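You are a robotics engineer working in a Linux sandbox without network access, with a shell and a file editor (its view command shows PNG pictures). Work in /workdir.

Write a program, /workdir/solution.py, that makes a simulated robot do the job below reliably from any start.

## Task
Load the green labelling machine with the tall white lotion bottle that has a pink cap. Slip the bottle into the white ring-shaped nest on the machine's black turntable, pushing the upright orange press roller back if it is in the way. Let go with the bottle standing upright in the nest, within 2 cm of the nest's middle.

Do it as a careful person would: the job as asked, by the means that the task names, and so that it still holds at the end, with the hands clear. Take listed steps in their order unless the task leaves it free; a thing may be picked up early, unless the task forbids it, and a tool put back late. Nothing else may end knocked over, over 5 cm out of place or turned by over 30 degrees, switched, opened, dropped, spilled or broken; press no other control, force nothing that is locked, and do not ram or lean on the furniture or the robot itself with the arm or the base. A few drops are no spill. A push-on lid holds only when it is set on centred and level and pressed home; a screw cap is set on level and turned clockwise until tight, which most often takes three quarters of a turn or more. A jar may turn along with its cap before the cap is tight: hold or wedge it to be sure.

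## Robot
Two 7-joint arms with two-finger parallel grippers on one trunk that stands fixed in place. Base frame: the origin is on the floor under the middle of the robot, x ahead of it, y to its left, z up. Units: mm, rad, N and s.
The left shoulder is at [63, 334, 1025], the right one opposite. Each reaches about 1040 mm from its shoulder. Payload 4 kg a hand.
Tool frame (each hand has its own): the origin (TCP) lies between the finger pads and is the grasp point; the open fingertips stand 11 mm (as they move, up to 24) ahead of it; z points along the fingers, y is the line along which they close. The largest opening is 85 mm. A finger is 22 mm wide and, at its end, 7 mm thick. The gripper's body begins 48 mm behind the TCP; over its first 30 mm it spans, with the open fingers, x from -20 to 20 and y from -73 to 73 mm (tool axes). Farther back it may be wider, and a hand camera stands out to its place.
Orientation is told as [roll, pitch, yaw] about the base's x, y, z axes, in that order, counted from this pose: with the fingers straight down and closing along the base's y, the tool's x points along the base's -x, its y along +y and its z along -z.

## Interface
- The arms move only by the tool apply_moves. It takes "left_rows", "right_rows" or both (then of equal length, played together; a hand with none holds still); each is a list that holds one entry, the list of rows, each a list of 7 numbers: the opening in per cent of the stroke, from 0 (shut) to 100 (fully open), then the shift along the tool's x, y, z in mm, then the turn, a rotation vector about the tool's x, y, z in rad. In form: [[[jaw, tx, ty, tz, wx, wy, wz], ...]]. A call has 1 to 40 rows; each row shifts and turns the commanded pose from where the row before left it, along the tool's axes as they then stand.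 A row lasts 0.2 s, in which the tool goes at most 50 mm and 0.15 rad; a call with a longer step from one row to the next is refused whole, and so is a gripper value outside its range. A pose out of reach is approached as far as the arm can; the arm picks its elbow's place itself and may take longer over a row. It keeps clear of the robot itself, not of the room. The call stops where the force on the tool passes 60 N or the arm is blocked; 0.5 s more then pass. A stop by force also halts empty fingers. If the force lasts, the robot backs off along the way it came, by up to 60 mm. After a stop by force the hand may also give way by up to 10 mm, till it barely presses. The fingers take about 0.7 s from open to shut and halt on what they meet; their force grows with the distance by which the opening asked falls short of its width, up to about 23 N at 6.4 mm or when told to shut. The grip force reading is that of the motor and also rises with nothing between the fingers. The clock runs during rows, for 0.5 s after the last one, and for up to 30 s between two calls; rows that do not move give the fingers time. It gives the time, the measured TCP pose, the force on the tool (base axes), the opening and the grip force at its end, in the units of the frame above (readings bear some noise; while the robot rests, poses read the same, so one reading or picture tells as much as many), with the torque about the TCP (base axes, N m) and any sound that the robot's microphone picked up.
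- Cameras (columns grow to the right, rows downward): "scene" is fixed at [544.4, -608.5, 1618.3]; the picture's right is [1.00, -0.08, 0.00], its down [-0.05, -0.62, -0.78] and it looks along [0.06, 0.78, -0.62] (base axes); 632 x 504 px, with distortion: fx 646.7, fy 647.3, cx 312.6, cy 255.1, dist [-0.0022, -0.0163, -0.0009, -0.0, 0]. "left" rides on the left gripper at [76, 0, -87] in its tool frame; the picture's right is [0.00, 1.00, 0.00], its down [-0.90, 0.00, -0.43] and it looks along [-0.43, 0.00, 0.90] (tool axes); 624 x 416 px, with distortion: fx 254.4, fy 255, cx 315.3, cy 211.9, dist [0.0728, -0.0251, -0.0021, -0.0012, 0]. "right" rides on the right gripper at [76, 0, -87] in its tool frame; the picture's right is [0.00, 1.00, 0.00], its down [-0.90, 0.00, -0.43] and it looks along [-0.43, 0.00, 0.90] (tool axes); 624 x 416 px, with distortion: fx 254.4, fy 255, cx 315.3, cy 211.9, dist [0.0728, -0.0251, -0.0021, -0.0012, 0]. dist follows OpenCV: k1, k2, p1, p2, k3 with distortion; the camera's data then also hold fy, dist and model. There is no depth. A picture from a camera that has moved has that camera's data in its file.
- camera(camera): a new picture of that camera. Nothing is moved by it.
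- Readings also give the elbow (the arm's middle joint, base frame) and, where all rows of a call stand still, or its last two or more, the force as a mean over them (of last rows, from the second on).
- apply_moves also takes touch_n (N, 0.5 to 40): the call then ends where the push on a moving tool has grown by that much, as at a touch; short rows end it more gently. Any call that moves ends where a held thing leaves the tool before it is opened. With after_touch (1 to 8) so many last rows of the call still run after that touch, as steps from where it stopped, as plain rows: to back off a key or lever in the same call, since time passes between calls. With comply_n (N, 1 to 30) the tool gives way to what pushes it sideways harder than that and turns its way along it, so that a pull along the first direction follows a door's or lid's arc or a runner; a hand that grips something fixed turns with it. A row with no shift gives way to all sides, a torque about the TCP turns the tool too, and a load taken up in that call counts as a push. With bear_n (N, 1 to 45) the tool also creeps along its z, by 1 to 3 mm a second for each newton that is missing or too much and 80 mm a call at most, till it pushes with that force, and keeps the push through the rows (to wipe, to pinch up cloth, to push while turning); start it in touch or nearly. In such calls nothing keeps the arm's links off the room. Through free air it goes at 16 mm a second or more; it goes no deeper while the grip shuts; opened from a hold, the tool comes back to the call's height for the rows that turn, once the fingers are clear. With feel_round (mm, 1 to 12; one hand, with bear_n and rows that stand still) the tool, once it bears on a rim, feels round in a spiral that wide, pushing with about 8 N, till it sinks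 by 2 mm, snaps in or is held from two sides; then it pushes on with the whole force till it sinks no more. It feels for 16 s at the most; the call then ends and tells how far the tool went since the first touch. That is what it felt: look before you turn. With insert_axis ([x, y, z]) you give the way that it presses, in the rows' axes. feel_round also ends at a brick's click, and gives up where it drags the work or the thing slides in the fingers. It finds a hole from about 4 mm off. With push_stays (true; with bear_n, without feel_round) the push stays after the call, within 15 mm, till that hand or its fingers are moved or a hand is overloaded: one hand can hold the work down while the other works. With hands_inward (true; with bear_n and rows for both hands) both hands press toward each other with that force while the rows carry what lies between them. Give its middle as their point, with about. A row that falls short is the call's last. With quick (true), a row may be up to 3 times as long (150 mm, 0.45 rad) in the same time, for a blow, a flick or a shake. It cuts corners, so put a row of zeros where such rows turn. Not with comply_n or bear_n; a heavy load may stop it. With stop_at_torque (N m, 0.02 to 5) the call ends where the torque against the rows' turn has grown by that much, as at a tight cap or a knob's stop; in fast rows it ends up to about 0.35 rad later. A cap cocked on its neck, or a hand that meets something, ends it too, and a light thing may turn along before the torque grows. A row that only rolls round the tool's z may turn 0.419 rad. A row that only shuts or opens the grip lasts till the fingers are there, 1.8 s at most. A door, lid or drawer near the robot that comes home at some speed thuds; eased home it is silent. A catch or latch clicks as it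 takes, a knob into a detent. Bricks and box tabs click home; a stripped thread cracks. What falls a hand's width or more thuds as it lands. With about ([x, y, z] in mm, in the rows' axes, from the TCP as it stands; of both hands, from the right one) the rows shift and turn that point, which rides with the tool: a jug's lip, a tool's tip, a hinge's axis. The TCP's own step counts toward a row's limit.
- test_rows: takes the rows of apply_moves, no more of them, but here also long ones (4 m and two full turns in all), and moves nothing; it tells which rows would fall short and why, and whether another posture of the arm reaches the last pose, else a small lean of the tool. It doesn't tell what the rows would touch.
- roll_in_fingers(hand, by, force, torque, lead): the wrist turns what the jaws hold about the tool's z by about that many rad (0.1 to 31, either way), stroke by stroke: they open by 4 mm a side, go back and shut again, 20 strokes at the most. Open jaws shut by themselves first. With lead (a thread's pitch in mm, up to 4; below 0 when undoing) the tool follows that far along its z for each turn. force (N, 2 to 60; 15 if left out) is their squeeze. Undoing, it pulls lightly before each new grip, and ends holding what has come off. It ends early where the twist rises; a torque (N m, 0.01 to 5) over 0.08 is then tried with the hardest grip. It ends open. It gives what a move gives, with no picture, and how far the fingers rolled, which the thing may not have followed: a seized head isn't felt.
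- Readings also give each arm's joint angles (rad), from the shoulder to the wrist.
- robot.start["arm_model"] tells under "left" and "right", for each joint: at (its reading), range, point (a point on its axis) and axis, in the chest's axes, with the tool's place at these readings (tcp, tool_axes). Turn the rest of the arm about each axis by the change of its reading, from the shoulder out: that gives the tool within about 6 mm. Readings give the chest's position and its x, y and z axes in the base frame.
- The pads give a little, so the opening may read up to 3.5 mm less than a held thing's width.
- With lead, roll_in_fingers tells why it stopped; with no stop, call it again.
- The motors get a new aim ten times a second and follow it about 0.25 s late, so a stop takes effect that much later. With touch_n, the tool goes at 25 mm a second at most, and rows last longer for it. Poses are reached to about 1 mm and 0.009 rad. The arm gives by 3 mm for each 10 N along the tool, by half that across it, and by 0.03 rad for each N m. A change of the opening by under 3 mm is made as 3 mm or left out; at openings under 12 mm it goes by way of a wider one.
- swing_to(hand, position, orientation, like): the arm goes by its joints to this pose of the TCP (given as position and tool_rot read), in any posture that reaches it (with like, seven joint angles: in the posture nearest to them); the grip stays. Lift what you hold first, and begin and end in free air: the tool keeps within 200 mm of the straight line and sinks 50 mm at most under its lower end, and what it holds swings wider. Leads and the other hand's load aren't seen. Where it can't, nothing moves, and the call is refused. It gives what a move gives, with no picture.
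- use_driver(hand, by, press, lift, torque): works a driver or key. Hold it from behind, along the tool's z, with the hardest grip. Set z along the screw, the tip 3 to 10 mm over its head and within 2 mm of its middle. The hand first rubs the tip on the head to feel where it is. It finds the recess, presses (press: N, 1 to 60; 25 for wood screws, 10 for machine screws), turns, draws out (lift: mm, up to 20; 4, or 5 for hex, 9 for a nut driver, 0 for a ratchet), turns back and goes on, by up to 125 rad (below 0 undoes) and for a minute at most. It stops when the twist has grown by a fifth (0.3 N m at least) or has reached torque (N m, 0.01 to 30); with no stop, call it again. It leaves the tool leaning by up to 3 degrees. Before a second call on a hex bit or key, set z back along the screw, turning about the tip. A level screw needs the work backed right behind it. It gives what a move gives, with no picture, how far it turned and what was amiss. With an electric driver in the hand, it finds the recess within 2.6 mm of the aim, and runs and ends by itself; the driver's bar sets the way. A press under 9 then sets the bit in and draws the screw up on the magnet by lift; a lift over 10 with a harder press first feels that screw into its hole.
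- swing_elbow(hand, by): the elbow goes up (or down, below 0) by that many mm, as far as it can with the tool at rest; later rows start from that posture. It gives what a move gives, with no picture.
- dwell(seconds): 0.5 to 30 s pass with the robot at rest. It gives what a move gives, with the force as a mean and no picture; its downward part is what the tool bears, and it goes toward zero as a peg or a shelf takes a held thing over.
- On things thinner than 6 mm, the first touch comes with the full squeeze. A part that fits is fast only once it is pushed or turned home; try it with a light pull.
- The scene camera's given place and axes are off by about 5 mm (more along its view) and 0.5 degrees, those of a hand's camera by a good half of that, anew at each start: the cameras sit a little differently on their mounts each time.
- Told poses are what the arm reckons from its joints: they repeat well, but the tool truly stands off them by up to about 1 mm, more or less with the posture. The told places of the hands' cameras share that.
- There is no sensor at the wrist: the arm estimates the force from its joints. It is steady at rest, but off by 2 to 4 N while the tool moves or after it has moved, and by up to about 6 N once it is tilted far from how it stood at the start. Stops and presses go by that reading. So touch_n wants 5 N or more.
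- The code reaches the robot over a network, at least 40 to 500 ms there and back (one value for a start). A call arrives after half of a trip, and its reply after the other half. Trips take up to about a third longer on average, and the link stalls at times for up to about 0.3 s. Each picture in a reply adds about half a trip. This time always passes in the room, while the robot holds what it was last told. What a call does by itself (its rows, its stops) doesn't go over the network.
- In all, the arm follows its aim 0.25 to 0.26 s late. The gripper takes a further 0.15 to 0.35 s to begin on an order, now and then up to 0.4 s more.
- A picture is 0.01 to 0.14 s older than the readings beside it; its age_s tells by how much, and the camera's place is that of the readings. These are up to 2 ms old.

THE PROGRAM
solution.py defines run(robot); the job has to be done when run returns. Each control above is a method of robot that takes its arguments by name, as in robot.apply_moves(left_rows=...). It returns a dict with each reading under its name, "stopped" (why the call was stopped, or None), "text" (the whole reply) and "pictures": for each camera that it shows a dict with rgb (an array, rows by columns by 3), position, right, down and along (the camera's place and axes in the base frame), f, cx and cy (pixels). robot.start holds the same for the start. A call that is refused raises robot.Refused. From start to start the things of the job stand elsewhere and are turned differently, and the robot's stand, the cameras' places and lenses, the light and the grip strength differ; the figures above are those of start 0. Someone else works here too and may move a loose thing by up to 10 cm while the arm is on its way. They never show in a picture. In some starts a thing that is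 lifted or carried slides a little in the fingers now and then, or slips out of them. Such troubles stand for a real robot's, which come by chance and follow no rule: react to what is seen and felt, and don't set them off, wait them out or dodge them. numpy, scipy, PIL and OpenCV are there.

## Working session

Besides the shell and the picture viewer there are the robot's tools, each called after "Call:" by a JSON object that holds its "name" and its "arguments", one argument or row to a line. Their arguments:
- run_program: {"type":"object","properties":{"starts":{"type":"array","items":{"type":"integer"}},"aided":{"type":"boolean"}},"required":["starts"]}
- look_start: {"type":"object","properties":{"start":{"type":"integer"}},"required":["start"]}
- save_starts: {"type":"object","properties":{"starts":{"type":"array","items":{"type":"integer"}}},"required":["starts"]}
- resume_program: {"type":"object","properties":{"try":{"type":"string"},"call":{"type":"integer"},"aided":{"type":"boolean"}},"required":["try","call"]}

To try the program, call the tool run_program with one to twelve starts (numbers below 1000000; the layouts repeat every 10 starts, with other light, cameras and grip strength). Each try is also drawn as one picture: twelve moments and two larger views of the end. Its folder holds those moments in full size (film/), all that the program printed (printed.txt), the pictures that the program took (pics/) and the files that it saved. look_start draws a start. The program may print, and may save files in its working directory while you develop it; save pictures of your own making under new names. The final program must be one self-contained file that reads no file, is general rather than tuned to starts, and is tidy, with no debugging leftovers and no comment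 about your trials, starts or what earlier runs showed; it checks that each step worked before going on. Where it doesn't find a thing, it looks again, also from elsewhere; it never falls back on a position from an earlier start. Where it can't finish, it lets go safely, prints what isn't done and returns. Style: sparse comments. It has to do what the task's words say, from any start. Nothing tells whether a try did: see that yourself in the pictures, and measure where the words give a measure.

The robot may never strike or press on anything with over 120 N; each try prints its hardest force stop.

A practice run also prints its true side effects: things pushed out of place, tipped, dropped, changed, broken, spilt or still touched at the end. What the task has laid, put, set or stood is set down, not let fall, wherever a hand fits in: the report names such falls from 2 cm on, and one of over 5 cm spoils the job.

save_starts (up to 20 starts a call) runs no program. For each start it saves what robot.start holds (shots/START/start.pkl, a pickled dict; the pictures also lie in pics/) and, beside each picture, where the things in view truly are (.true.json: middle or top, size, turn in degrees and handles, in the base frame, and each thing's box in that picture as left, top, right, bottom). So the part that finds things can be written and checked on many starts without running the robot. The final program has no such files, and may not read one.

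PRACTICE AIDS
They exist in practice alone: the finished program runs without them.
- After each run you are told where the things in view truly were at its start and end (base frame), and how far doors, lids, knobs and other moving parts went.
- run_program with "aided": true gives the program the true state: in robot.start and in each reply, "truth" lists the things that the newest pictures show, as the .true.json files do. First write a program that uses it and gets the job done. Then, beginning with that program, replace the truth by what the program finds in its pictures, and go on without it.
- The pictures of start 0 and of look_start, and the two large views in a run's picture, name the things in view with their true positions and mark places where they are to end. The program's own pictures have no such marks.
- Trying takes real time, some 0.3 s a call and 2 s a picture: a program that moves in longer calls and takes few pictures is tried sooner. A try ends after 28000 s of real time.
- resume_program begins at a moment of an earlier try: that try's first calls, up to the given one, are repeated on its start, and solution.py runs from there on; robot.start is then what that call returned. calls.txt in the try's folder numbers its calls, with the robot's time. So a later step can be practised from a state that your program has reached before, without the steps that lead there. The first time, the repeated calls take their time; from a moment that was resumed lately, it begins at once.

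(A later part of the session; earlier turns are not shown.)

View /workdir/pics/z.png

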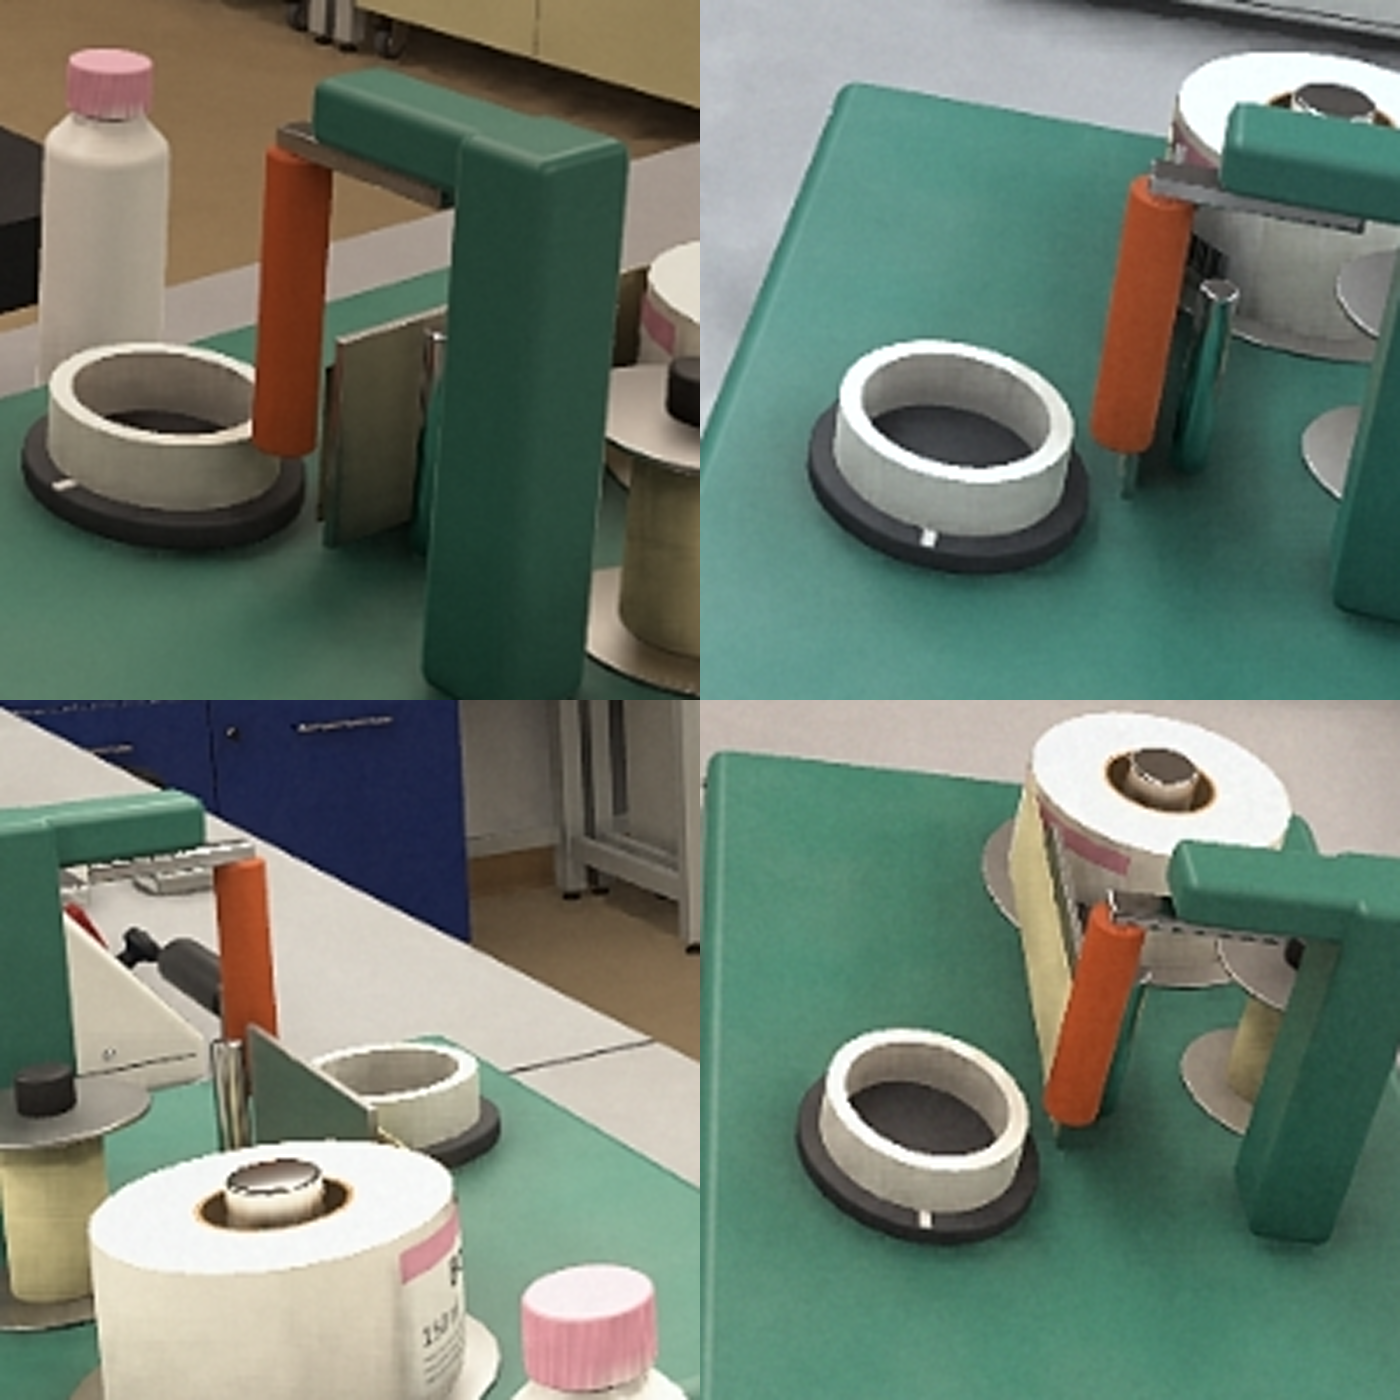

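```bash
cd /workdir; cat > util.py <<'E'
import cv2,numpy as np,pickle,json
def st(i): return pickle.load(open(f'shots/{i}/start.pkl','rb'))
def truth(i): return {t['name']:t for t in json.load(open(f'shots/{i}/pics/000_scene.true.json'))['things']}
def K(p): return np.array([[p['f'],0,p['cx']],[0,p.get('fy',p['f']),p['cy']],[0,0,1.]])
def Rm(p): return np.array([p['right'],p['down'],p['along']],float)
def ray(p,uv):
    n=cv2.undistortPoints(np.array([[uv]],float),K(p),np.array(p['dist'],float))[0,0]
    d=Rm(p).T@np.array([n[0],n[1],1]); return d/np.linalg.norm(d)
def proj(p,X):
    X=(np.atleast_2d(X)-np.array(p['position']))@Rm(p).T
    return cv2.projectPoints(X.astype(float),np.zeros(3),np.zeros(3),K(p),np.array(p['dist'],float))[0][:,0]
def tri(os,ds):
    A=sum(np.eye(3)-np.outer(d,d) for d in ds); b=sum((np.eye(3)-np.outer(d,d))@o for o,d in zip(os,ds))
    X=np.linalg.solve(A,b); return X,[round(float(np.linalg.norm(np.cross(X-o,d))),1) for o,d in zip(os,ds)]
E
cat > t1.py <<'E'
from util import *
off={15:(380,300,0,0),7:(430,290,700,0),8:(0,230,0,700),3:(430,300,700,700)}
def uv(i,p): x,y,a,b=off[i]; return (x+(p[0]-a+.5)/3.5-.5,y+(p[1]-b+.5)/3.5-.5)
ring={15:(163,388),7:(957,410),8:(392,1067),3:(925,1092)}
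P={'rtop':{15:(298,152),7:(1160,190),8:(240,862),3:(1115,925)},'rbot':{15:(283,443),7:(1122,438),3:(1073,1108)},'ring':ring,
'arm front top right':{15:(316,82),7:(1232,140),3:(1178,875)},'slide front':{15:(280,130),7:(1155,175),3:(1112,905),8:(252,845)},
'post bottom':{15:(425,680),7:(1338,600),3:(1252,1238)},'plate':{15:(335,342),8:(250,1025)},'roll':{7:(1332,100),8:(275,1178),3:(1165,765)},'corner':{7:(845,88),3:(712,755)}}
for k,v in P.items():
    os=[];ds=[]
    for i,p in v.items():
        c=st(i)['pictures']['scene']; n=np.array(truth(i)['bottle labeller turntable nest']['top']); n[2]=0
        os.append(c['position']-n); ds.append(ray(c,uv(i,p)))
    X,e=tri(os,ds); print(k,X.round(1),e)
for i in range(20): print(i,[(t['name'],t.get('centre',t.get('top'))) for t in truth(i).values()])
E
python3 t1.py
```

```text
rtop [  45.1   -5.4 1080.3] [6.5, 5.5, 10.9, 13.1]
rbot [  42.    -3.4 1005.3] [5.2, 6.5, 9.7]
ring [   1.6   -3.6 1001. ] [7.1, 5.1, 9.6, 11.7]
arm front top right [  53.4   -9.4 1103.2] [3.9, 7.4, 9.6]
slide front [  41.9   -6.4 1085.7] [5.7, 5.3, 11.2, 9.8]
post bottom [ 99.9 -16.4 976.7] [4.8, 8.2, 11.8]
plate [  56.1    6.1 1032. ] [8.0, 8.0]
roll [  93.2  153.1 1029. ] [6.8, 9.6, 11.4]
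corner [-70.9 254.1 943.6] [8.7, 8.7]
0 [('lotion bottle', [944.0, 210.0, 960.0]), ('bottle labeller turntable nest', [809.0, -125.0, 982.0])]
1 [('lotion bottle', [703.0, 135.0, 960.0]), ('bottle labeller turntable nest', [759.0, -225.0, 982.0]), ('cream pot', [609.0, 580.0, 921.0])]
2 [('lotion bottle', [844.0, 218.0, 960.0]), ('bottle labeller turntable nest', [809.0, -125.0, 982.0])]
3 [('lotion bottle', [666.0, 180.0, 960.0]), ('bottle labeller turntable nest', [859.0, -125.0, 982.0])]
4 [('lotion bottle', [724.0, 156.0, 960.0]), ('bottle labeller turntable nest', [809.0, -175.0, 982.0]), ('cream pot', [659.0, 630.0, 921.0])]
5 [('lotion bottle', [640.0, 1.0, 960.0]), ('bottle labeller turntable nest', [809.0, -125.0, 982.0])]
6 [('lotion bottle', [776.0, 158.0, 960.0]), ('bottle labeller turntable nest', [809.0, -225.0, 982.0])]
7 [('lotion bottle', [638.0, -61.0, 960.0]), ('bottle labeller turntable nest', [809.0, -225.0, 982.0])]
8 [('lotion bottle', [815.0, 141.0, 960.0]), ('bottle labeller turntable nest', [759.0, -125.0, 982.0])]
9 [('lotion bottle', [595.0, -57.0, 960.0]), ('bottle labeller turntable nest', [809.0, -225.0, 982.0])]
10 [('lotion bottle', [944.0, 210.0, 960.0]), ('bottle labeller turntable nest', [809.0, -125.0, 982.0])]
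11 [('lotion bottle', [703.0, 135.0, 960.0]), ('bottle labeller turntable nest', [759.0, -225.0, 982.0]), ('cream pot', [609.0, 580.0, 921.0]), ('bottle labeller turntable', [759.0, -225.0, 982.0]), ('bottle labeller press roller', [806.0, -225.0, 1049.0]), ('bottle labeller crank', [759.0, -394.0, 981.0])]
12 [('lotion bottle', [844.0, 218.0, 960.0]), ('bottle labeller turntable nest', [809.0, -125.0, 982.0])]
13 [('lotion bottle', [666.0, 180.0, 960.0]), ('bottle labeller turntable nest', [859.0, -125.0, 982.0])]
14 [('lotion bottle', [724.0, 156.0, 960.0]), ('bottle labeller turntable nest', [809.0, -175.0, 982.0]), ('cream pot', [659.0, 630.0, 921.0])]
15 [('lotion bottle', [640.0, 1.0, 960.0]), ('bottle labeller turntable nest', [809.0, -125.0, 982.0])]
16 [('lotion bottle', [776.0, 158.0, 960.0]), ('bottle labeller turntable nest', [809.0, -225.0, 982.0]), ('cream pot', [659.0, 580.0, 921.0])]
17 [('lotion bottle', [638.0, -61.0, 960.0]), ('bottle labeller turntable nest', [809.0, -225.0, 982.0])]
18 [('lotion bottle', [815.0, 141.0, 960.0]), ('bottle labeller turntable nest', [759.0, -125.0, 982.0])]
19 [('lotion bottle', [595.0, -57.0, 960.0]), ('bottle labeller turntable nest', [809.0, -225.0, 982.0])]
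```

```bash
cd /workdir; cat shots/11/pics/000_scene.true.json; echo; cat shots/*/pics/000_{left,right}.true.json | grep -o '"name": "[^"]*"' | sort | uniq -c;  python3 -c "
from util import *
import glob
for f in sorted(glob.glob('shots/*/pics/*.true.json')):
  for t in json.load(open(f))['things']:
    if 'roller' in t['name']: print(f,t)
"
```

```text
{"time_s": 0.0, "things": [{"name": "lotion bottle", "centre": [703.0, 135.0, 960.0], "size": [46.0, 46.0, 140.0], "yaw": -66.0, "tilt": 0, "foot_top_z": [890.0, 1030.0], "box": [192, 339, 221, 405]}, {"name": "bottle labeller turntable nest", "top": [759.0, -225.0, 982.0], "size": [50.0, 50.0], "yaw": -90.0}, {"name": "cream pot", "centre": [609.0, 580.0, 921.0], "size": [62.0, 62.0, 62.0], "yaw": -90.0, "tilt": 0, "foot_top_z": [890.0, 951.0]}, {"name": "bottle labeller turntable", "centre": [759.0, -225.0, 982.0], "moves": "turns", "axis": [0.0, 0.0, 1.0], "pivot": [759.0, -225.0, 978.0], "now": -0.0, "shut_open": [0.0, 360.0], "box": [127, 260, 160, 285]}, {"name": "bottle labeller press roller", "centre": [806.0, -225.0, 1049.0], "moves": "slides", "axis": [-1.0, 0.0, 0.0], "now": -0.0, "shut_open": [0.0, 26.0], "box": [97, 237, 127, 271]}, {"name": "bottle labeller crank", "centre": [759.0, -394.0, 981.0], "handles": [[759.0, -415.0, 990.0]], "moves": "turns", "axis": [0.0, -1.0, 0.0], "pivot": [759.0, -365.0, 950.0], "now": -0.0, "shut_open": [0.0, 360.0], "box": [123, 224, 139, 254]}]}
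      2 "name": "bottle labeller crank"
      2 "name": "bottle labeller press roller"
     40 "name": "bottle labeller turntable nest"
      2 "name": "bottle labeller turntable"
     10 "name": "cream pot"
     40 "name": "lotion bottle"
shots/11/pics/000_left.true.json {'name': 'bottle labeller press roller', 'centre': [806.0, -225.0, 1049.0], 'moves': 'slides', 'axis': [-1.0, 0.0, 0.0], 'now': -0.0, 'shut_open': [0.0, 26.0]}
shots/11/pics/000_right.true.json {'name': 'bottle labeller press roller', 'centre': [806.0, -225.0, 1049.0], 'moves': 'slides', 'axis': [-1.0, 0.0, 0.0], 'now': -0.0, 'shut_open': [0.0, 26.0], 'box': [316, 397, 326, 408]}
shots/11/pics/000_scene.true.json {'name': 'bottle labeller press roller', 'centre': [806.0, -225.0, 1049.0], 'moves': 'slides', 'axis': [-1.0, 0.0, 0.0], 'now': -0.0, 'shut_open': [0.0, 26.0], 'box': [97, 237, 127, 271]}
```

```bash
cd /workdir; cat > kin.py <<'E'
import numpy as np
from scipy.spatial.transform import Rotation as Rot
R0=np.diag([-1.,1,-1])
def tool_rot(tilt,yaw):
    s,c=np.sin(tilt),np.cos(tilt)
    return Rot.from_euler('z',yaw).as_matrix()@np.array([[s,0,c],[0,-1,0],[c,0,-s]])
def fk(m,q,chest):
    R=np.eye(3);t=np.zeros(3);pts=[];axs=[]
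    for p,a,d in zip(np.array(m['point']),np.array(m['axis']),np.array(q)-m['at']):
        pts.append(R@p+t+chest);axs.append(R@a)
        r=Rot.from_rotvec(a/np.linalg.norm(a)*d).as_matrix()
        t=t+R@(p-r@p);R=R@r
    return R@m['tcp']+t+chest,R@np.array(m['tool_axes']).T,np.array(pts),np.array(axs)
def ik(m,chest,p,R,q0):
    q=np.array(q0,float);lim=np.array(m['range'])
    for i in range(100):
        P,Q,pts,axs=fk(m,q,chest)
        e=np.r_[(p-P)/300,Rot.from_matrix(R@Q.T).as_rotvec()]
        if np.linalg.norm(e)<1e-3: break
        J=np.vstack([np.cross(axs,P-pts).T/300,axs.T])
        dq=J.T@np.linalg.solve(J@J.T+.002*np.eye(6),e)
        q=np.clip(q+dq*min(1,.3/np.abs(dq).max()),lim[:,0]+.05,lim[:,1]-.05)
    return q,np.linalg.norm(e),pts
if __name__=='__main__':
    from util import *
    np.set_printoptions(precision=2,suppress=True)
    for s in (0,1):
      d=st(s);ch=np.array(d['chest position'])
      for h,sg in(('left',1),('right',-1)):
        m=d['arm_model'][h]
        print(h,m['at'],np.linalg.norm(np.array(m['point'][1])-m['point'][3]),np.linalg.norm(np.array(m['point'][5])-m['point'][3]),np.linalg.norm(np.array(m['point'][5])-m['tcp']))
        for p,t,y in(((540,sg*220,1260),20,-sg*15),((560,sg*200,1250),25,-sg*15),((595,-57,975),30,-30 if sg>0 else 25),((809,-225,1090),30,-30 if sg>0 else 8)):
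            q,e,pts=ik(m,ch,np.array(p,float),tool_rot(np.radians(t),np.radians(y)),[0,0,0,1.4,0,.3,0])
            print(p,q,round(e,4),pts[3],pts[5])
E
python3 kin.py; python3 -c "
from util import *
for i in range(20): d=st(i); print(i,d['left_joint angles'],d['right_joint angles'],d['chest position'],d['pictures']['left']['f'],d['pictures']['left']['rgb'].shape,d['pictures']['scene']['f'],d['pictures']['scene']['model'],d['pictures']['left']['dist'])"
```

```text
left [0.68469, -0.01728, 0.19391, 1.36345, 0.00367, 1.79542, 2.65116] 420.7432233560037 314.4030693234403 309.50003231017604
(540, 220, 1260) [ 0.28 -0.26  0.08  2.04 -0.36  0.15  0.39] 0.0001 [ -40.51  364.09 1431.95] [ 259.08  295.35 1365.81]
(560, 200, 1250) [ 0.14 -0.17 -0.08  1.93 -0.18  0.25  0.18] 0.0001 [ -11.23  345.19 1439.21] [ 289.08  272.75 1380.77]
(595, -57, 975) [ 0.6   0.54 -0.12  1.99 -0.43 -0.48  0.35] 0.0002 [ 240.55  211.89 1386.09] [ 362.88   77.18 1129.7 ]
(809, -225, 1090) [ 0.58  1.02 -0.4   0.6   0.79  0.58 -0.53] 0.0003 [ 362.65  139.23 1246.43] [ 576.91  -90.85 1244.77]
right [0.46565, 0.06109, -0.09826, 1.36066, 0.00593, 1.71985, 2.57837] 420.74600414026514 314.46915588019124 309.50006462034867
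(540, -220, 1260) [ 0.28 -0.26  0.08  2.04 -0.36  0.15  0.39] 0.0001 [ -40.59 -364.07 1431.94] [ 259.04 -295.24 1365.81]
(560, -200, 1250) [ 0.14 -0.17 -0.08  1.93 -0.18  0.25  0.18] 0.0001 [ -11.31 -345.18 1439.2 ] [ 289.04 -272.63 1380.75]
(595, -57, 975) [ 0.16  0.49 -0.44  2.18 -0.37 -0.59  0.43] 0.0 [ 254.66 -304.23 1397.02] [ 352.04 -170.27 1129.7 ]
(809, -225, 1090) [ 0.12  0.52 -0.02  1.53  0.17  0.04 -0.16] 0.0001 [ 268.58 -309.85 1389.74] [ 543.54 -262.33 1244.72]
left [-0.15673, 0.09076, 0.61942, 1.34181, -0.05376, 1.72439, -2.37609] 420.78282997289705 314.4434130332515 309.5004038769578
(540, 220, 1260) [ 0.28 -0.26  0.08  2.04 -0.36  0.15  0.39] 0.0001 [ -40.59  364.03 1431.77] [ 259.13  295.48 1365.87]
(560, 200, 1250) [ 0.14 -0.17 -0.08  1.93 -0.18  0.25  0.18] 0.0001 [ -11.29  345.16 1439.03] [ 289.14  272.85 1380.84]
(595, -57, 975) [ 0.6   0.54 -0.12  1.99 -0.43 -0.47  0.35] 0.0002 [ 240.41  212.07 1386.04] [ 362.98   77.27 1129.76]
(809, -225, 1090) [ 0.58  1.02 -0.4   0.6   0.79  0.58 -0.53] 0.0003 [ 362.58  139.18 1246.29] [ 576.98  -90.83 1244.85]
right [0.53739, 0.11048, -0.05027, 1.16274, 0.00593, 1.8689, 2.55743] 420.72372169869385 314.3911258289585 309.50003231017604
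(540, -220, 1260) [ 0.28 -0.26  0.08  2.04 -0.36  0.15  0.39] 0.0001 [ -40.57 -363.98 1431.73] [ 259.07 -295.35 1365.81]
(560, -200, 1250) [ 0.14 -0.17 -0.08  1.93 -0.18  0.25  0.18] 0.0001 [ -11.28 -345.12 1438.99] [ 289.08 -272.74 1380.77]
(595, -57, 975) [ 0.16  0.49 -0.44  2.18 -0.37 -0.59  0.43] 0.0 [ 254.37 -304.11 1396.92] [ 352.09 -170.37 1129.69]
(809, -225, 1090) [ 0.12  0.52 -0.02  1.53  0.17  0.05 -0.16] 0.0001 [ 268.57 -309.94 1389.51] [ 543.59 -262.45 1244.76]
0 [0.684, -0.017, 0.194, 1.363, 0.003, 1.796, 2.651] [0.466, 0.061, -0.098, 1.361, 0.005, 1.719, 2.578] [0.1, -0.0, 1024.8] 254.4 (416, 624, 3) 646.7 radial [ 0.0728 -0.0251 -0.0021 -0.0012  0.    ]
1 [-0.157, 0.091, 0.62, 1.342, -0.054, 1.724, -2.375] [0.538, 0.11, -0.051, 1.162, 0.005, 1.869, 2.557] [0.0, 0.0, 1024.6] 254.4 (416, 624, 3) 611.5 radial [ 0.0728 -0.0251 -0.0021 -0.0012  0.    ]
2 [0.408, 0.028, -0.12, 1.396, 0.003, 1.717, 2.611] [0.651, 0.176, -0.007, 1.229, 0.0, 1.738, 2.485] [-0.1, 0.0, 1024.7] 254.4 (416, 624, 3) 674.1 radial [ 0.0728 -0.0251 -0.0021 -0.0012  0.    ]
3 [-0.586, 0.089, 0.237, 1.332, -0.021, 1.723, -2.321] [0.606, 0.133, -0.012, 1.279, 0.002, 1.731, 2.52] [0.0, -0.1, 1024.9] 254.4 (416, 624, 3) 594.0 radial [ 0.0728 -0.0251 -0.0021 -0.0012  0.    ]
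4 [-0.374, 0.087, 0.428, 1.337, -0.038, 1.724, -2.351] [0.531, 0.131, -0.084, 1.15, 0.01, 1.861, 2.534] [-0.2, 0.1, 1024.6] 254.4 (416, 624, 3) 680.6 radial [ 0.0728 -0.0251 -0.0021 -0.0012  0.    ]
5 [0.597, 0.099, 0.007, 1.318, 0.0, 1.724, 2.552] [0.51, 0.012, 0.026, 1.206, 0.0, 1.923, 2.658] [-0.1, 0.1, 1024.6] 254.4 (416, 624, 3) 626.1 radial [ 0.0728 -0.0251 -0.0021 -0.0012  0.    ]
6 [0.524, 0.047, -0.024, 1.377, 0.002, 1.716, 2.595] [-0.665, 0.288, -1.316, 1.297, 0.283, 1.761, 2.557] [0.0, -0.3, 1024.9] 254.4 (416, 624, 3) 589.3 radial [ 0.0728 -0.0251 -0.0021 -0.0012  0.    ]
7 [0.531, 0.443, -0.14, 0.855, 0.061, 1.847, 2.501] [0.504, 0.014, 0.016, 1.211, 0.0, 1.915, 2.653] [0.1, 0.2, 1024.7] 254.4 (416, 624, 3) 680.6 radial [ 0.0728 -0.0251 -0.0021 -0.0012  0.    ]
8 [0.497, 0.072, -0.077, 1.349, 0.005, 1.721, 2.569] [0.553, 0.077, -0.017, 1.344, 0.0, 1.721, 2.569] [0.0, 0.1, 1024.8] 254.4 (416, 624, 3) 633.7 radial [ 0.0728 -0.0251 -0.0021 -0.0012  0.    ]
9 [0.576, 0.195, -0.094, 1.065, 0.019, 1.881, 2.478] [0.454, -0.005, -0.049, 1.428, -0.002, 1.717, 2.641] [-0.1, -0.1, 1024.9] 254.4 (416, 624, 3) 672.9 radial [ 0.0728 -0.0251 -0.0021 -0.0012  0.    ]
10 [0.557, 0.033, 0.033, 1.318, -0.002, 1.792, 2.618] [0.581, 0.105, -0.016, 1.311, 0.002, 1.724, 2.545] [-0.0, 0.2, 1024.7] 254.4 (416, 624, 3) 558.8 radial [ 0.0728 -0.0251 -0.0021 -0.0012  0.    ]
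11 [-0.23, 0.089, 0.536, 1.339, -0.045, 1.724, -2.384] [-0.672, 0.288, -1.319, 1.299, 0.283, 1.759, 2.559] [-0.1, -0.1, 1024.9] 254.4 (416, 624, 3) 680.6 radial [ 0.0728 -0.0251 -0.0021 -0.0012  0.    ]
12 [0.567, 0.094, -0.023, 1.325, 0.002, 1.724, 2.553] [0.576, 0.133, -0.052, 1.279, 0.007, 1.728, 2.517] [-0.1, -0.0, 1024.8] 254.4 (416, 624, 3) 652.1 radial [ 0.0728 -0.0251 -0.0021 -0.0012  0.    ]
13 [-0.529, 0.108, 0.321, 1.19, -0.038, 1.848, -2.307] [0.508, 0.075, -0.065, 1.347, 0.005, 1.721, 2.567] [-0.1, -0.1, 1024.5] 254.4 (416, 624, 3) 553.6 radial [ 0.0728 -0.0251 -0.0021 -0.0012  0.    ]
14 [-0.419, 0.089, 0.379, 1.335, -0.033, 1.724, -2.356] [0.496, 0.051, -0.038, 1.246, 0.003, 1.847, 2.611] [-0.0, 0.1, 1024.8] 254.4 (416, 624, 3) 680.6 radial [ 0.0728 -0.0251 -0.0021 -0.0012  0.    ]
15 [0.614, 0.164, -0.033, 1.241, 0.005, 1.737, 2.494] [0.501, -0.003, -0.002, 1.428, 0.0, 1.716, 2.639] [0.0, 0.0, 1024.6] 254.4 (416, 624, 3) 595.8 radial [ 0.0728 -0.0251 -0.0021 -0.0012  0.    ]
16 [-0.248, 0.089, 0.538, 1.339, -0.045, 1.724, -2.367] [0.59, 0.11, -0.012, 1.304, 0.002, 1.726, 2.539] [0.0, 0.1, 1024.6] 254.4 (416, 624, 3) 680.6 radial [ 0.0728 -0.0251 -0.0021 -0.0012  0.    ]
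17 [0.721, 0.239, 0.024, 1.147, -0.005, 1.756, 2.443] [-0.518, 0.204, -1.035, 1.293, 0.18, 1.738, 2.665] [0.1, -0.0, 1024.8] 254.4 (416, 624, 3) 680.6 radial [ 0.0728 -0.0251 -0.0021 -0.0012  0.    ]
18 [0.63, 0.082, 0.059, 1.337, -0.005, 1.723, 2.567] [0.522, 0.031, -0.012, 1.391, 0.0, 1.717, 2.608] [0.0, -0.0, 1024.9] 254.4 (416, 624, 3) 640.8 radial [ 0.0728 -0.0251 -0.0021 -0.0012  0.    ]
19 [0.564, 0.145, -0.077, 1.264, 0.01, 1.73, 2.499] [1.641, -0.204, 0.939, 1.403, 0.169, 1.859, 2.478] [0.0, 0.0, 1024.6] 254.4 (416, 624, 3) 623.4 radial [ 0.0728 -0.0251 -0.0021 -0.0012  0.    ]
```

```bash
cd /workdir; cat > base.py <<'E'
import numpy as np, pickle
from scipy.spatial.transform import Rotation as Rot
np.set_printoptions(precision=2,suppress=True)
R0=np.diag([-1.,1,-1])
def tool_rot(tilt,yaw):
    s,c=np.sin(tilt),np.cos(tilt)
    return Rot.from_euler('z',yaw).as_matrix()@np.array([[s,0,c],[0,-1,0],[c,0,-s]])
class X:
    def __init__(s,robot):
        s.r=robot;s.last=robot.start;s.jaw={'left':100,'right':100};s.log=[]
    def pose(s,h): return np.array(s.last[h+'_position']),Rot.from_euler('xyz',s.last[h+'_tool_rot']).as_matrix()@R0
    def keep(s,r,tag=''):
        s.last={**s.last,**r}
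        if r.get('stopped'): print('STOP',r['stopped'])
        return r
    def move(s,h,p,R=None,step=35,turn=.12,jaw=None,hold=0,**kw):
        P,Q=s.pose(h); R=Q if R is None else R
        if jaw is not None: s.jaw[h]=jaw
        w=Rot.from_matrix(Q.T@R).as_rotvec();d=np.array(p)-P
        n=int(max(1,np.ceil(np.linalg.norm(d)/step),np.ceil(np.linalg.norm(w)/turn)))
        rows=[[s.jaw[h],*map(float,(Q@Rot.from_rotvec(w*i/n).as_matrix()).T@d/n),*map(float,w/n)] for i in range(n)]+[[s.jaw[h],0,0,0,0,0,0]]*hold
        r=s.keep(s.r.apply_moves(**{h+'_rows':[rows]},**kw))
        P,Q=s.pose(h)
        print(h,'t',r['time_s'],'at',P,'err',P-p,Rot.from_matrix(Q@R.T).as_rotvec()*1000,'F',r[h+'_contact_force'],r[h+'_wrist_torque'],'w',r[h+'_width'],r[h+'_grip_force'],'q',r[h+'_joint angles'],list(r['pictures']))
        return r
    def swing(s,h,p,R,like):
        r=s.keep(s.r.swing_to(hand=h,position=list(map(float,p)),orientation=list(map(float,Rot.from_matrix(R@R0).as_euler('xyz'))),like=like))
        print(r['text'])
    def shot(s,cam,tag):
        r=s.r.camera(camera=cam)
        s.log.append(dict(tag=tag,cam=cam,pic=r['pictures'][cam],truth=r.get('truth'),pose={h:s.pose(h) for h in('left','right')},width={h:s.last[h+'_width'] for h in('left','right')}))
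        pickle.dump(s.log,open('log.pkl','wb'))
        return r
def thing(r,name):
    return next(t for t in r['truth'] if t['name']==name)
E
cat base.py > solution.py; cat >> solution.py <<'E'
def run(robot):
    x=X(robot);rad=np.radians
    nest=np.array(thing(robot.start,'bottle labeller turntable nest')['top'])
    x.swing('left',(540,220,1260),tool_rot(rad(20),rad(-15)),[.28,-.26,.08,2.04,-.36,.15,.39])
    x.swing('right',(540,-220,1260),tool_rot(rad(20),rad(15)),[.28,-.26,.08,2.04,-.36,.15,.39])
    r=x.shot('left','survey');print(r['text'],r['truth'],r.keys());x.shot('right','survey');x.shot('scene','survey')
    b=np.array(thing(r,'lotion bottle')['centre'])
    h='left';sh=np.array([63,334,1025]);tilt=rad(25)
    yaw=np.arctan2(*(b-sh)[1::-1]);R=tool_rot(tilt,yaw);f=np.array([np.cos(yaw),np.sin(yaw),0])
    g=b+[0,0,15]
    x.move(h,g-f*130+[0,0,130],R);r=x.shot(h,'far')
    b=np.array(thing(r,'lotion bottle')['centre']);g=b+[0,0,15]
    x.move(h,g-f*75+[0,0,35],R);r=x.shot(h,'near')
    b=np.array(thing(r,'lotion bottle')['centre']);g=b+[0,0,15]
    x.move(h,g,R,step=15);x.shot(h,'around')
    x.move(h,g,R,jaw=0,hold=4);x.shot(h,'gripped')
    x.move(h,g+[0,0,150],R,step=25);r=x.shot(h,'lifted');print(r['truth'])
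    yaw=np.arctan2(*(nest-sh)[1::-1]);R=tool_rot(tilt,yaw);f=np.array([np.cos(yaw),np.sin(yaw),0])
    s=nest+[0,0,85]
    x.move(h,s-f*100+[0,0,60],R,step=25);r=x.shot(h,'before');print(r['truth'])
    x.move(h,s-f*50+[0,0,35],R,step=25);r=x.shot(h,'before2')
    x.move(h,s+[0,0,30],R,step=15);r=x.shot(h,'over');print(r['truth']);x.shot('right','over')
    x.move(h,s+[0,0,-4],R,step=3,touch_n=6);r=x.shot(h,'in');print(r['truth']);x.shot('right','in')
    p,_=x.pose(h)
    x.move(h,p,R,jaw=100,hold=4);r=x.shot(h,'open')
    x.move(h,p-f*90+[0,0,40],R,step=20);r=x.shot(h,'back');print(r['truth']);x.shot('right','back');x.shot('scene','back')
E
```

```text
(no output)
```

Call:
{"name": "run_program", "arguments": {
  "starts": [0],
  "aided": true
}}

```text
start 0: the program ran to its end; ended at 39 s after 31 calls; force stops 0; side effects: pack bottle1 tipped; picture: runs/003_start0/film.png
truly, at the start (base frame, mm): lotion bottle middle [944.0, 210.0, 960.0], turned 65.0 degrees; bottle labeller turntable nest top [809.0, -125.0, 982.0], turned -90.0 degrees
truly, at the end (base frame, mm): lotion bottle middle [601.0, -110.0, 913.0], turned 39.0 degrees; bottle labeller turntable nest top [809.0, -125.0, 982.0], turned -90.0 degrees; bottle labeller press roller middle [856.0, -125.0, 1049.0], slid to -0.0 (shut 0.0, open 26.0); bottle labeller turntable middle [809.0, -125.0, 982.0], turned to 0.0 degrees (shut 0.0, open 360.0); bottle labeller middle [859.0, -80.0, 997.0], turned -90.0 degrees; fitted label roll middle [899.0, 30.0, 1000.0], turned -90.0 degrees; bottle labeller crank middle [809.0, -294.0, 981.0], turned to 0.0 degrees (shut 0.0, open 360.0)
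truly, parts that move: checkweigher power switch turns from 0 (shut) to 24 (open) degrees: -0 at the start, -0 to -0 on the way, -0 at the end; bottle labeller press roller slides from 0 (shut) to 26 (open) mm: -0 at the start, -0 to -0 on the way, -0 at the end; bottle labeller crank turns from 0 (shut) to 360 (open) degrees: -0 at the start, -0 to -0 on the way, 0 at the end; bottle labeller turntable turns from 0 (shut) to 360 (open) degrees: -0 at the start, -0 to -0 on the way, 0 at the end; checkweigher tare key slides from 0 (shut) to 3 (open) mm: -0 at the start, -0 to -0 on the way, -0 at the end; checkweigher platter slides from 0 (shut) to 5 (open) mm: 0.5 at the start, 0.5 to 0.5 on the way, 0.5 at the end; wide labelling cabinet right drawer slides from 0 (shut) to 360 (open) mm: 0 at the start, 0 to 0 on the way, 0 at the end; narrow labelling cabinet drawer slides from 0 (shut) to 360 (open) mm: 0 at the start, 0 to 0 on the way, 0 at the end
5.0, 978.0], 'now': -0.0, 'shut_open': [0.0, 360.0]}, {'name': 'bottle labeller', 'centre': [859.0, -80.0, 997.0], 'size': [360.0, 240.0, 215.0], 'yaw': -90.0, 'tilt': 0, 'foot_top_z': [890.0, 1105.0]}, {'name': 'fitted label roll', 'centre': [899.0, 30.0, 1000.0], 'size': [90.0, 86.0, 50.0], 'yaw': -90.0, 'tilt': 0, 'foot_top_z': [975.0, 1025.0]}, {'name': 'bottle labeller crank', 'centre': [809.0, -294.0, 981.0], 'handles': [[809.0, -315.0, 990.0]], 'moves': 'turns', 'axis': [0.0, -1.0, 0.0], 'pivot': [809.0, -265.0, 950.0], 'now': -0.0, 'shut_open': [0.0, 360.0]}, {'name': 'narrow labelling cabinet drawer', 'centre': [761.0, -105.0, 677.0], 'handles': [[539.0, -105.0, 715.0]], 'moves': 'slides', 'axis': [-1.0, 0.0, 0.0], 'now': 0.0, 'shut_open': [0.0, 360.0]}, {'name': 'blister sealer temp dial', 'centre': [782.0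, -500.0, 956.0], 'handles': [[780.0, -500.0, 958.0]], 'moves': 'turns', 'axis': [0.78, 0.0, -0.63], 'pivot': [791.0, -500.0, 948.0], 'now': 0.0, 'shut_open': [0.0, 70.0]}]
left t 37.1 at [ 769.6  -97.7 1099.5] err [0.6 1.2 0.6] [-2.24 -0.43  1.36] F [-0.4, -1.4, -0.5] [-0.01, -0.19, 0.03] w 85.2 0.0 q [3.061, -1.107, 1.667, 1.347, -1.11, -0.812, 2.051] []
left t 38.7 at [ 692.4  -53.  1139. ] err [ 0.05 -1.26  0.1 ] [-3.58  3.89 -1.88] F [0.7, -3.5, -1.0] [0.22, -0.31, 0.32] w 85.2 0.0 q [2.89, -0.956, 1.566, 1.62, -1.173, -0.88, 1.927] []
[{'name': 'lotion bottle', 'centre': [620.0, -95.0, 913.0], 'size': [46.0, 46.0, 140.0], 'yaw': -141.0, 'tilt': 90, 'foot_top_z': [881.0, 946.0]}, {'name': 'bottle labeller turntable nest', 'top': [809.0, -125.0, 982.0], 'size': [50.0, 50.0], 'yaw': -90.0}, {'name': 'bottle labeller press roller', 'centre': [856.0, -125.0, 1049.0], 'moves': 'slides', 'axis': [-1.0, 0.0, 0.0], 'now': -0.0, 'shut_open': [0.0, 26.0]}, {'name': 'bottle labeller turntable', 'centre': [809.0, -125.0, 982.0], 'moves': 'turns', 'axis': [0.0, 0.0, 1.0], 'pivot': [809.0, -125.0, 978.0], 'now': 0.0, 'shut_open': [0.0, 360.0]}, {'name': 'bottle labeller', 'centre': [859.0, -80.0, 997.0], 'size': [360.0, 240.0, 215.0], 'yaw': -90.0, 'tilt': 0, 'foot_top_z': [890.0, 1105.0]}, {'name': 'fitted label roll', 'centre': [899.0, 30.0, 1000.0], 'size': [90.0, 86.0, 50.0], 'yaw': -90.0, 'tilt': 0, 'foot_top_z': [975.0, 1025.0]}, {'name': 'bottle labeller crank', 'centre': [809.0, -294.0, 981.0], 'handles': [[809.0, -315.0, 990.0]], 'moves': 'turns', 'axis': [0.0, -1.0, 0.0], 'pivot': [809.0, -265.0, 950.0], 'now': 0.0, 'shut_open': [0.0, 360.0]}]
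```

```bash
cd /workdir/runs/003_start0; ls . pics; cut -c1-330 printed.txt | grep -v -e chest -e elbow -e wrist_t; cat calls.txt | cut -c1-150
```

```text
.:
calls.txt
film
film.png
log.pkl
pics
printed.txt
solution.py

pics:
000_left.json
000_left.png
000_right.json
000_right.png
000_scene.json
000_scene.png
005_left.json
005_left.png
006_right.json
006_right.png
007_scene.json
007_scene.png
009_left.json
009_left.png
012_left.json
012_left.png
014_left.json
014_left.png
016_left.json
016_left.png
019_left.json
019_left.png
021_left.json
021_left.png
024_left.json
024_left.png
026_left.json
026_left.png
027_right.json
027_right.png
029_left.json
029_left.png
030_right.json
030_right.png
032_left.json
032_left.png
035_left.json
035_left.png
036_right.json
036_right.png
037_scene.json
037_scene.png
time_s: 7.2
left_position: [540.0, 219.6, 1259.9]
left_tool_rot: [-0.003, 1.216, 2.873]
left_contact_force: [-0.4, -3.6, -2.9]
left_width: 85.2
left_grip_force: 0.0
left_joint angles: [0.276, -0.255, 0.08, 2.035, -0.375, 0.157, 0.415]
right_position: [344.2, -151.8, 1182.1]
right_tool_rot: [0.0, 0.0, 0.0]
right_contact_force: [-0.1, 0.0, 0.0]
right_width: 85.2
right_grip_force: 0.1
right_joint angles: [0.466, 0.061, -0.098, 1.361, 0.005, 1.719, 2.578]
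time_s: 14.2
left_position: [540.0, 219.6, 1259.9]
left_tool_rot: [-0.005, 1.216, 2.871]
left_contact_force: [-0.9, -2.0, -2.7]
left_width: 85.2
left_grip_force: 0.1
left_joint angles: [0.274, -0.255, 0.08, 2.035, -0.375, 0.157, 0.415]
right_position: [540.0, -220.2, 1259.8]
right_tool_rot: [0.0, 1.223, -2.88]
right_contact_force: [1.3, -0.7, 0.9]
right_width: 85.2
right_grip_force: 0.0
right_joint angles: [0.278, -0.257, 0.08, 2.042, -0.367, 0.143, 0.403]
taken [{'name': 'lotion bottle', 'centre': [944.0, 210.0, 960.0], 'size': [46.0, 46.0, 140.0], 'yaw': 65.0, 'tilt': 0, 'foot_top_z': [890.0, 1030.0]}, {'name': 'bottle labeller turntable nest', 'top': [809.0, -125.0, 982.0], 'size': [50.0, 50.0], 'yaw': -90.0}, {'name': 'bottle labeller press roller', 'centre': [856.0, -125.0, 1
left t 18.9 at [ 816.5  229.4 1106.3] err [1.23 1.28 1.3 ] [-1.04 -1.41  5.42] F [-0.8, -2.7, -3.0] [0.18, -0.59, 0.24] w 85.2 0.0 q [2.813, -0.592, 2.484, 1.585, -1.112, -0.264, 1.375] []
left t 20.5 at [ 869.7  219.4 1010.4] err [-0.03 -1.05  0.4 ] [-1.33 -3.38 -3.58] F [1.2, -2.4, 0.6] [0.16, 0.11, 0.29] w 85.2 0.0 q [2.806, -0.885, 2.361, 1.497, -0.782, -0.426, 1.243] []
left t 22.5 at [944.1 210.2 974.5] err [ 0.1  0.2 -0.5] [-0.5  -3.5  -3.76] F [-0.1, -2.4, 1.0] [0.05, 0.08, 0.18] w 85.2 0.0 q [2.929, -1.049, 2.457, 1.189, -0.93, -0.321, 1.431] []
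left t 24.6 at [943.5 210.  975.7] err [-0.5  0.   0.7] [-1.37  5.7   4.71] F [2.2, -2.5, 1.3] [0.0, 0.19, 0.28] w 43.9 22.2 q [2.925, -1.052, 2.436, 1.182, -0.995, -0.335, 1.504] []
left t 26.6 at [ 944.1  210.4 1123.9] err [ 0.1  0.4 -1.1] [-2.03  0.74  4.71] F [-0.1, -0.9, -1.1] [0.02, -0.09, 0.05] w 43.9 22.4 q [2.882, -0.953, 2.183, 0.99, -1.686, -0.501, 2.321] []
[{'name': 'lotion bottle', 'centre': [944.0, 210.0, 1109.0], 'size': [46.0, 46.0, 140.0], 'yaw': 65.0, 'tilt': 0, 'foot_top_z': [1039.0, 1179.0]}, {'name': 'bottle labeller turntable nest', 'top': [809.0, -125.0, 982.0], 'size': [50.0, 50.0], 'yaw': -90.0}, {'name': 'fitted label roll', 'centre': [899.0, 30.0, 1000.0], 'size': [
left t 30.3 at [ 722.5  -70.9 1127.3] err [-1.33  1.7   0.3 ] [ 6.16 -4.49  0.3 ] F [-0.1, -2.1, -1.8] [0.03, -0.2, 0.11] w 43.9 22.5 q [3.061, -0.716, 2.112, 1.513, -1.325, -0.468, 1.785] []
[{'name': 'lotion bottle', 'centre': [723.0, -71.0, 1112.0], 'size': [46.0, 46.0, 140.0], 'yaw': 41.0, 'tilt': 1, 'foot_top_z': [1041.0, 1182.0]}, {'name': 'bottle labeller turntable nest', 'top': [809.0, -125.0, 982.0], 'size': [50.0, 50.0], 'yaw': -90.0}, {'name': 'bottle labeller press roller', 'centre': [856.0, -125.0, 1049.
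left t 32.4 at [ 766.2  -99.9 1101.2] err [-0.22 -1.1  -0.8 ] [-2.6  -0.2  -6.55] F [-0.2, -3.9, -1.9] [0.19, -0.19, 0.41] w 43.9 22.1 q [3.06, -1.112, 1.648, 1.353, -1.108, -0.822, 2.063] []
left t 34.0 at [ 766.  -100.  1101.4] err [-43.   25.    4.4] [-1.88 -0.64 -4.73] F [-0.2, -3.9, -1.9] [0.19, -0.18, 0.41] w 43.9 22.3 q [3.06, -1.112, 1.648, 1.353, -1.108, -0.822, 2.061] []
[{'name': 'lotion bottle', 'centre': [766.0, -100.0, 1086.0], 'size': [46.0, 46.0, 140.0], 'yaw': 41.0, 'tilt': 0, 'foot_top_z': [1016.0, 1156.0]}, {'name': 'bottle labeller turntable nest', 'top': [809.0, -125.0, 982.0], 'size': [50.0, 50.0], 'yaw': -90.0}, {'name': 'bottle labeller press roller', 'centre': [856.0, -125.0, 1049
left t 35.1 at [ 769.   -98.9 1098.9] err [-40.   26.1  35.9] [-1.88 -0.64 -4.73] F [0.4, -3.2, -2.4] [0.13, -0.13, 0.41] w 43.9 21.7 q [3.06, -1.117, 1.651, 1.347, -1.107, -0.815, 2.066] []
[{'name': 'lotion bottle', 'centre': [770.0, -99.0, 1084.0], 'size': [46.0, 46.0, 140.0], 'yaw': 41.0, 'tilt': 0, 'foot_top_z': [1013.0, 1154.0]}, {'name': 'bottle labeller turntable nest', 'top': [809.0, -125.0, 982.0], 'size': [50.0, 50.0], 'yaw': -90.0}, {'name': 'bottle labeller press roller', 'centre': [856.0, -125.0, 1049.
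left t 37.1 at [ 769.6  -97.7 1099.5] err [0.6 1.2 0.6] [-2.24 -0.43  1.36] F [-0.4, -1.4, -0.5] [-0.01, -0.19, 0.03] w 85.2 0.0 q [3.061, -1.107, 1.667, 1.347, -1.11, -0.812, 2.051] []
left t 38.7 at [ 692.4  -53.  1139. ] err [ 0.05 -1.26  0.1 ] [-3.58  3.89 -1.88] F [0.7, -3.5, -1.0] [0.22, -0.31, 0.32] w 85.2 0.0 q [2.89, -0.956, 1.566, 1.62, -1.173, -0.88, 1.927] []
[{'name': 'lotion bottle', 'centre': [620.0, -95.0, 913.0], 'size': [46.0, 46.0, 140.0], 'yaw': -141.0, 'tilt': 90, 'foot_top_z': [881.0, 946.0]}, {'name': 'bottle labeller turntable nest', 'top': [809.0, -125.0, 982.0], 'size': [50.0, 50.0], 'yaw': -90.0}, {'name': 'bottle labeller press roller', 'centre': [856.0, -125.0, 1049.
1 7.2 s swing_to
2 14.2 s swing_to
3 14.3 s camera
4 14.4 s camera
5 14.5 s camera
6 18.9 s apply_moves
7 19.0 s camera
8 20.5 s apply_moves
9 20.5 s camera
10 22.5 s apply_moves
11 22.5 s camera
12 24.6 s apply_moves
13 24.7 s camera
14 26.6 s apply_moves
15 26.7 s camera
16 30.3 s apply_moves
17 30.4 s camera
18 32.4 s apply_moves
19 32.4 s camera
20 34.0 s apply_moves
21 34.0 s camera
22 34.1 s camera
23 35.1 s apply_moves
24 35.2 s camera
25 35.3 s camera
26 37.1 s apply_moves
27 37.1 s camera
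28 38.7 s apply_moves
29 38.8 s camera
30 38.9 s camera
31 39.0 s camera
```

View /workdir/runs/003_start0/film.png

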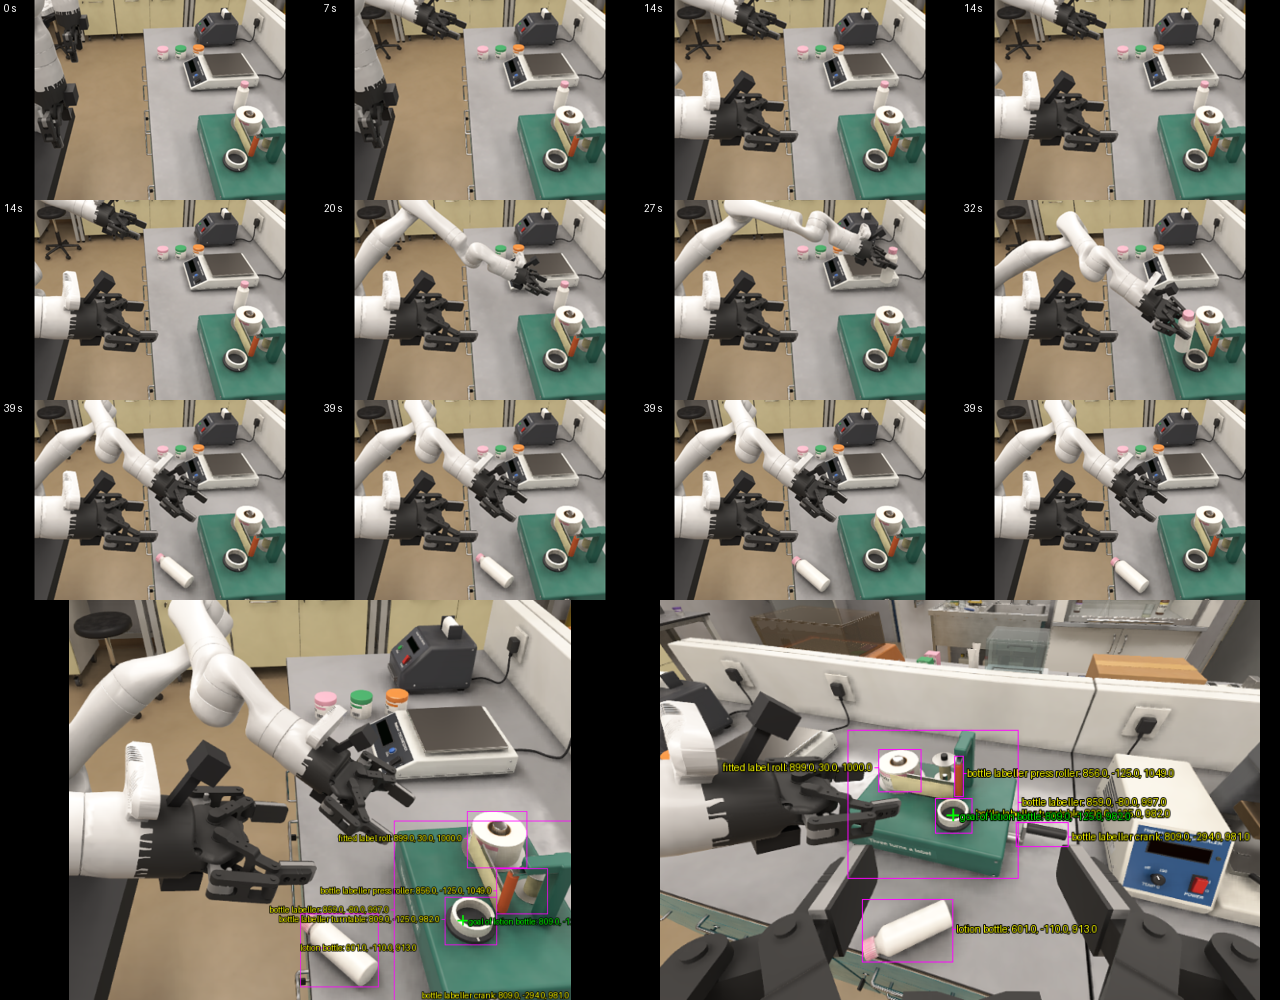

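```bash
cd /workdir; cat > mont.py <<'E'
import sys,pickle,cv2,numpy as np
def mont(ims,labels,cols=3,size=(624,416),out='pics/v.png'):
    o=[]
    for im,l in zip(ims,labels):
        im=cv2.resize(np.ascontiguousarray(im),size,interpolation=cv2.INTER_AREA if im.shape[1]>size[0] else cv2.INTER_CUBIC);cv2.putText(im,str(l),(5,20),0,.6,(0,0,255),2);o.append(im)
    while len(o)%cols:o.append(o[0]*0)
    cv2.imwrite(out,np.vstack([np.hstack(o[i:i+cols]) for i in range(0,len(o),cols)]))
if __name__=='__main__':
    L=pickle.load(open(sys.argv[1]+'/log.pkl','rb'))
    idx=[int(a) for a in sys.argv[2:]] or range(len(L))
    mont([L[i]['pic']['rgb'][:,:,::-1] for i in idx],[f"{i} {L[i]['cam']} {L[i]['tag']}" for i in idx])
E
python3 mont.py runs/003_start0 0 1 3 4 5 6 7 8 9
```

```text
(no output)
```

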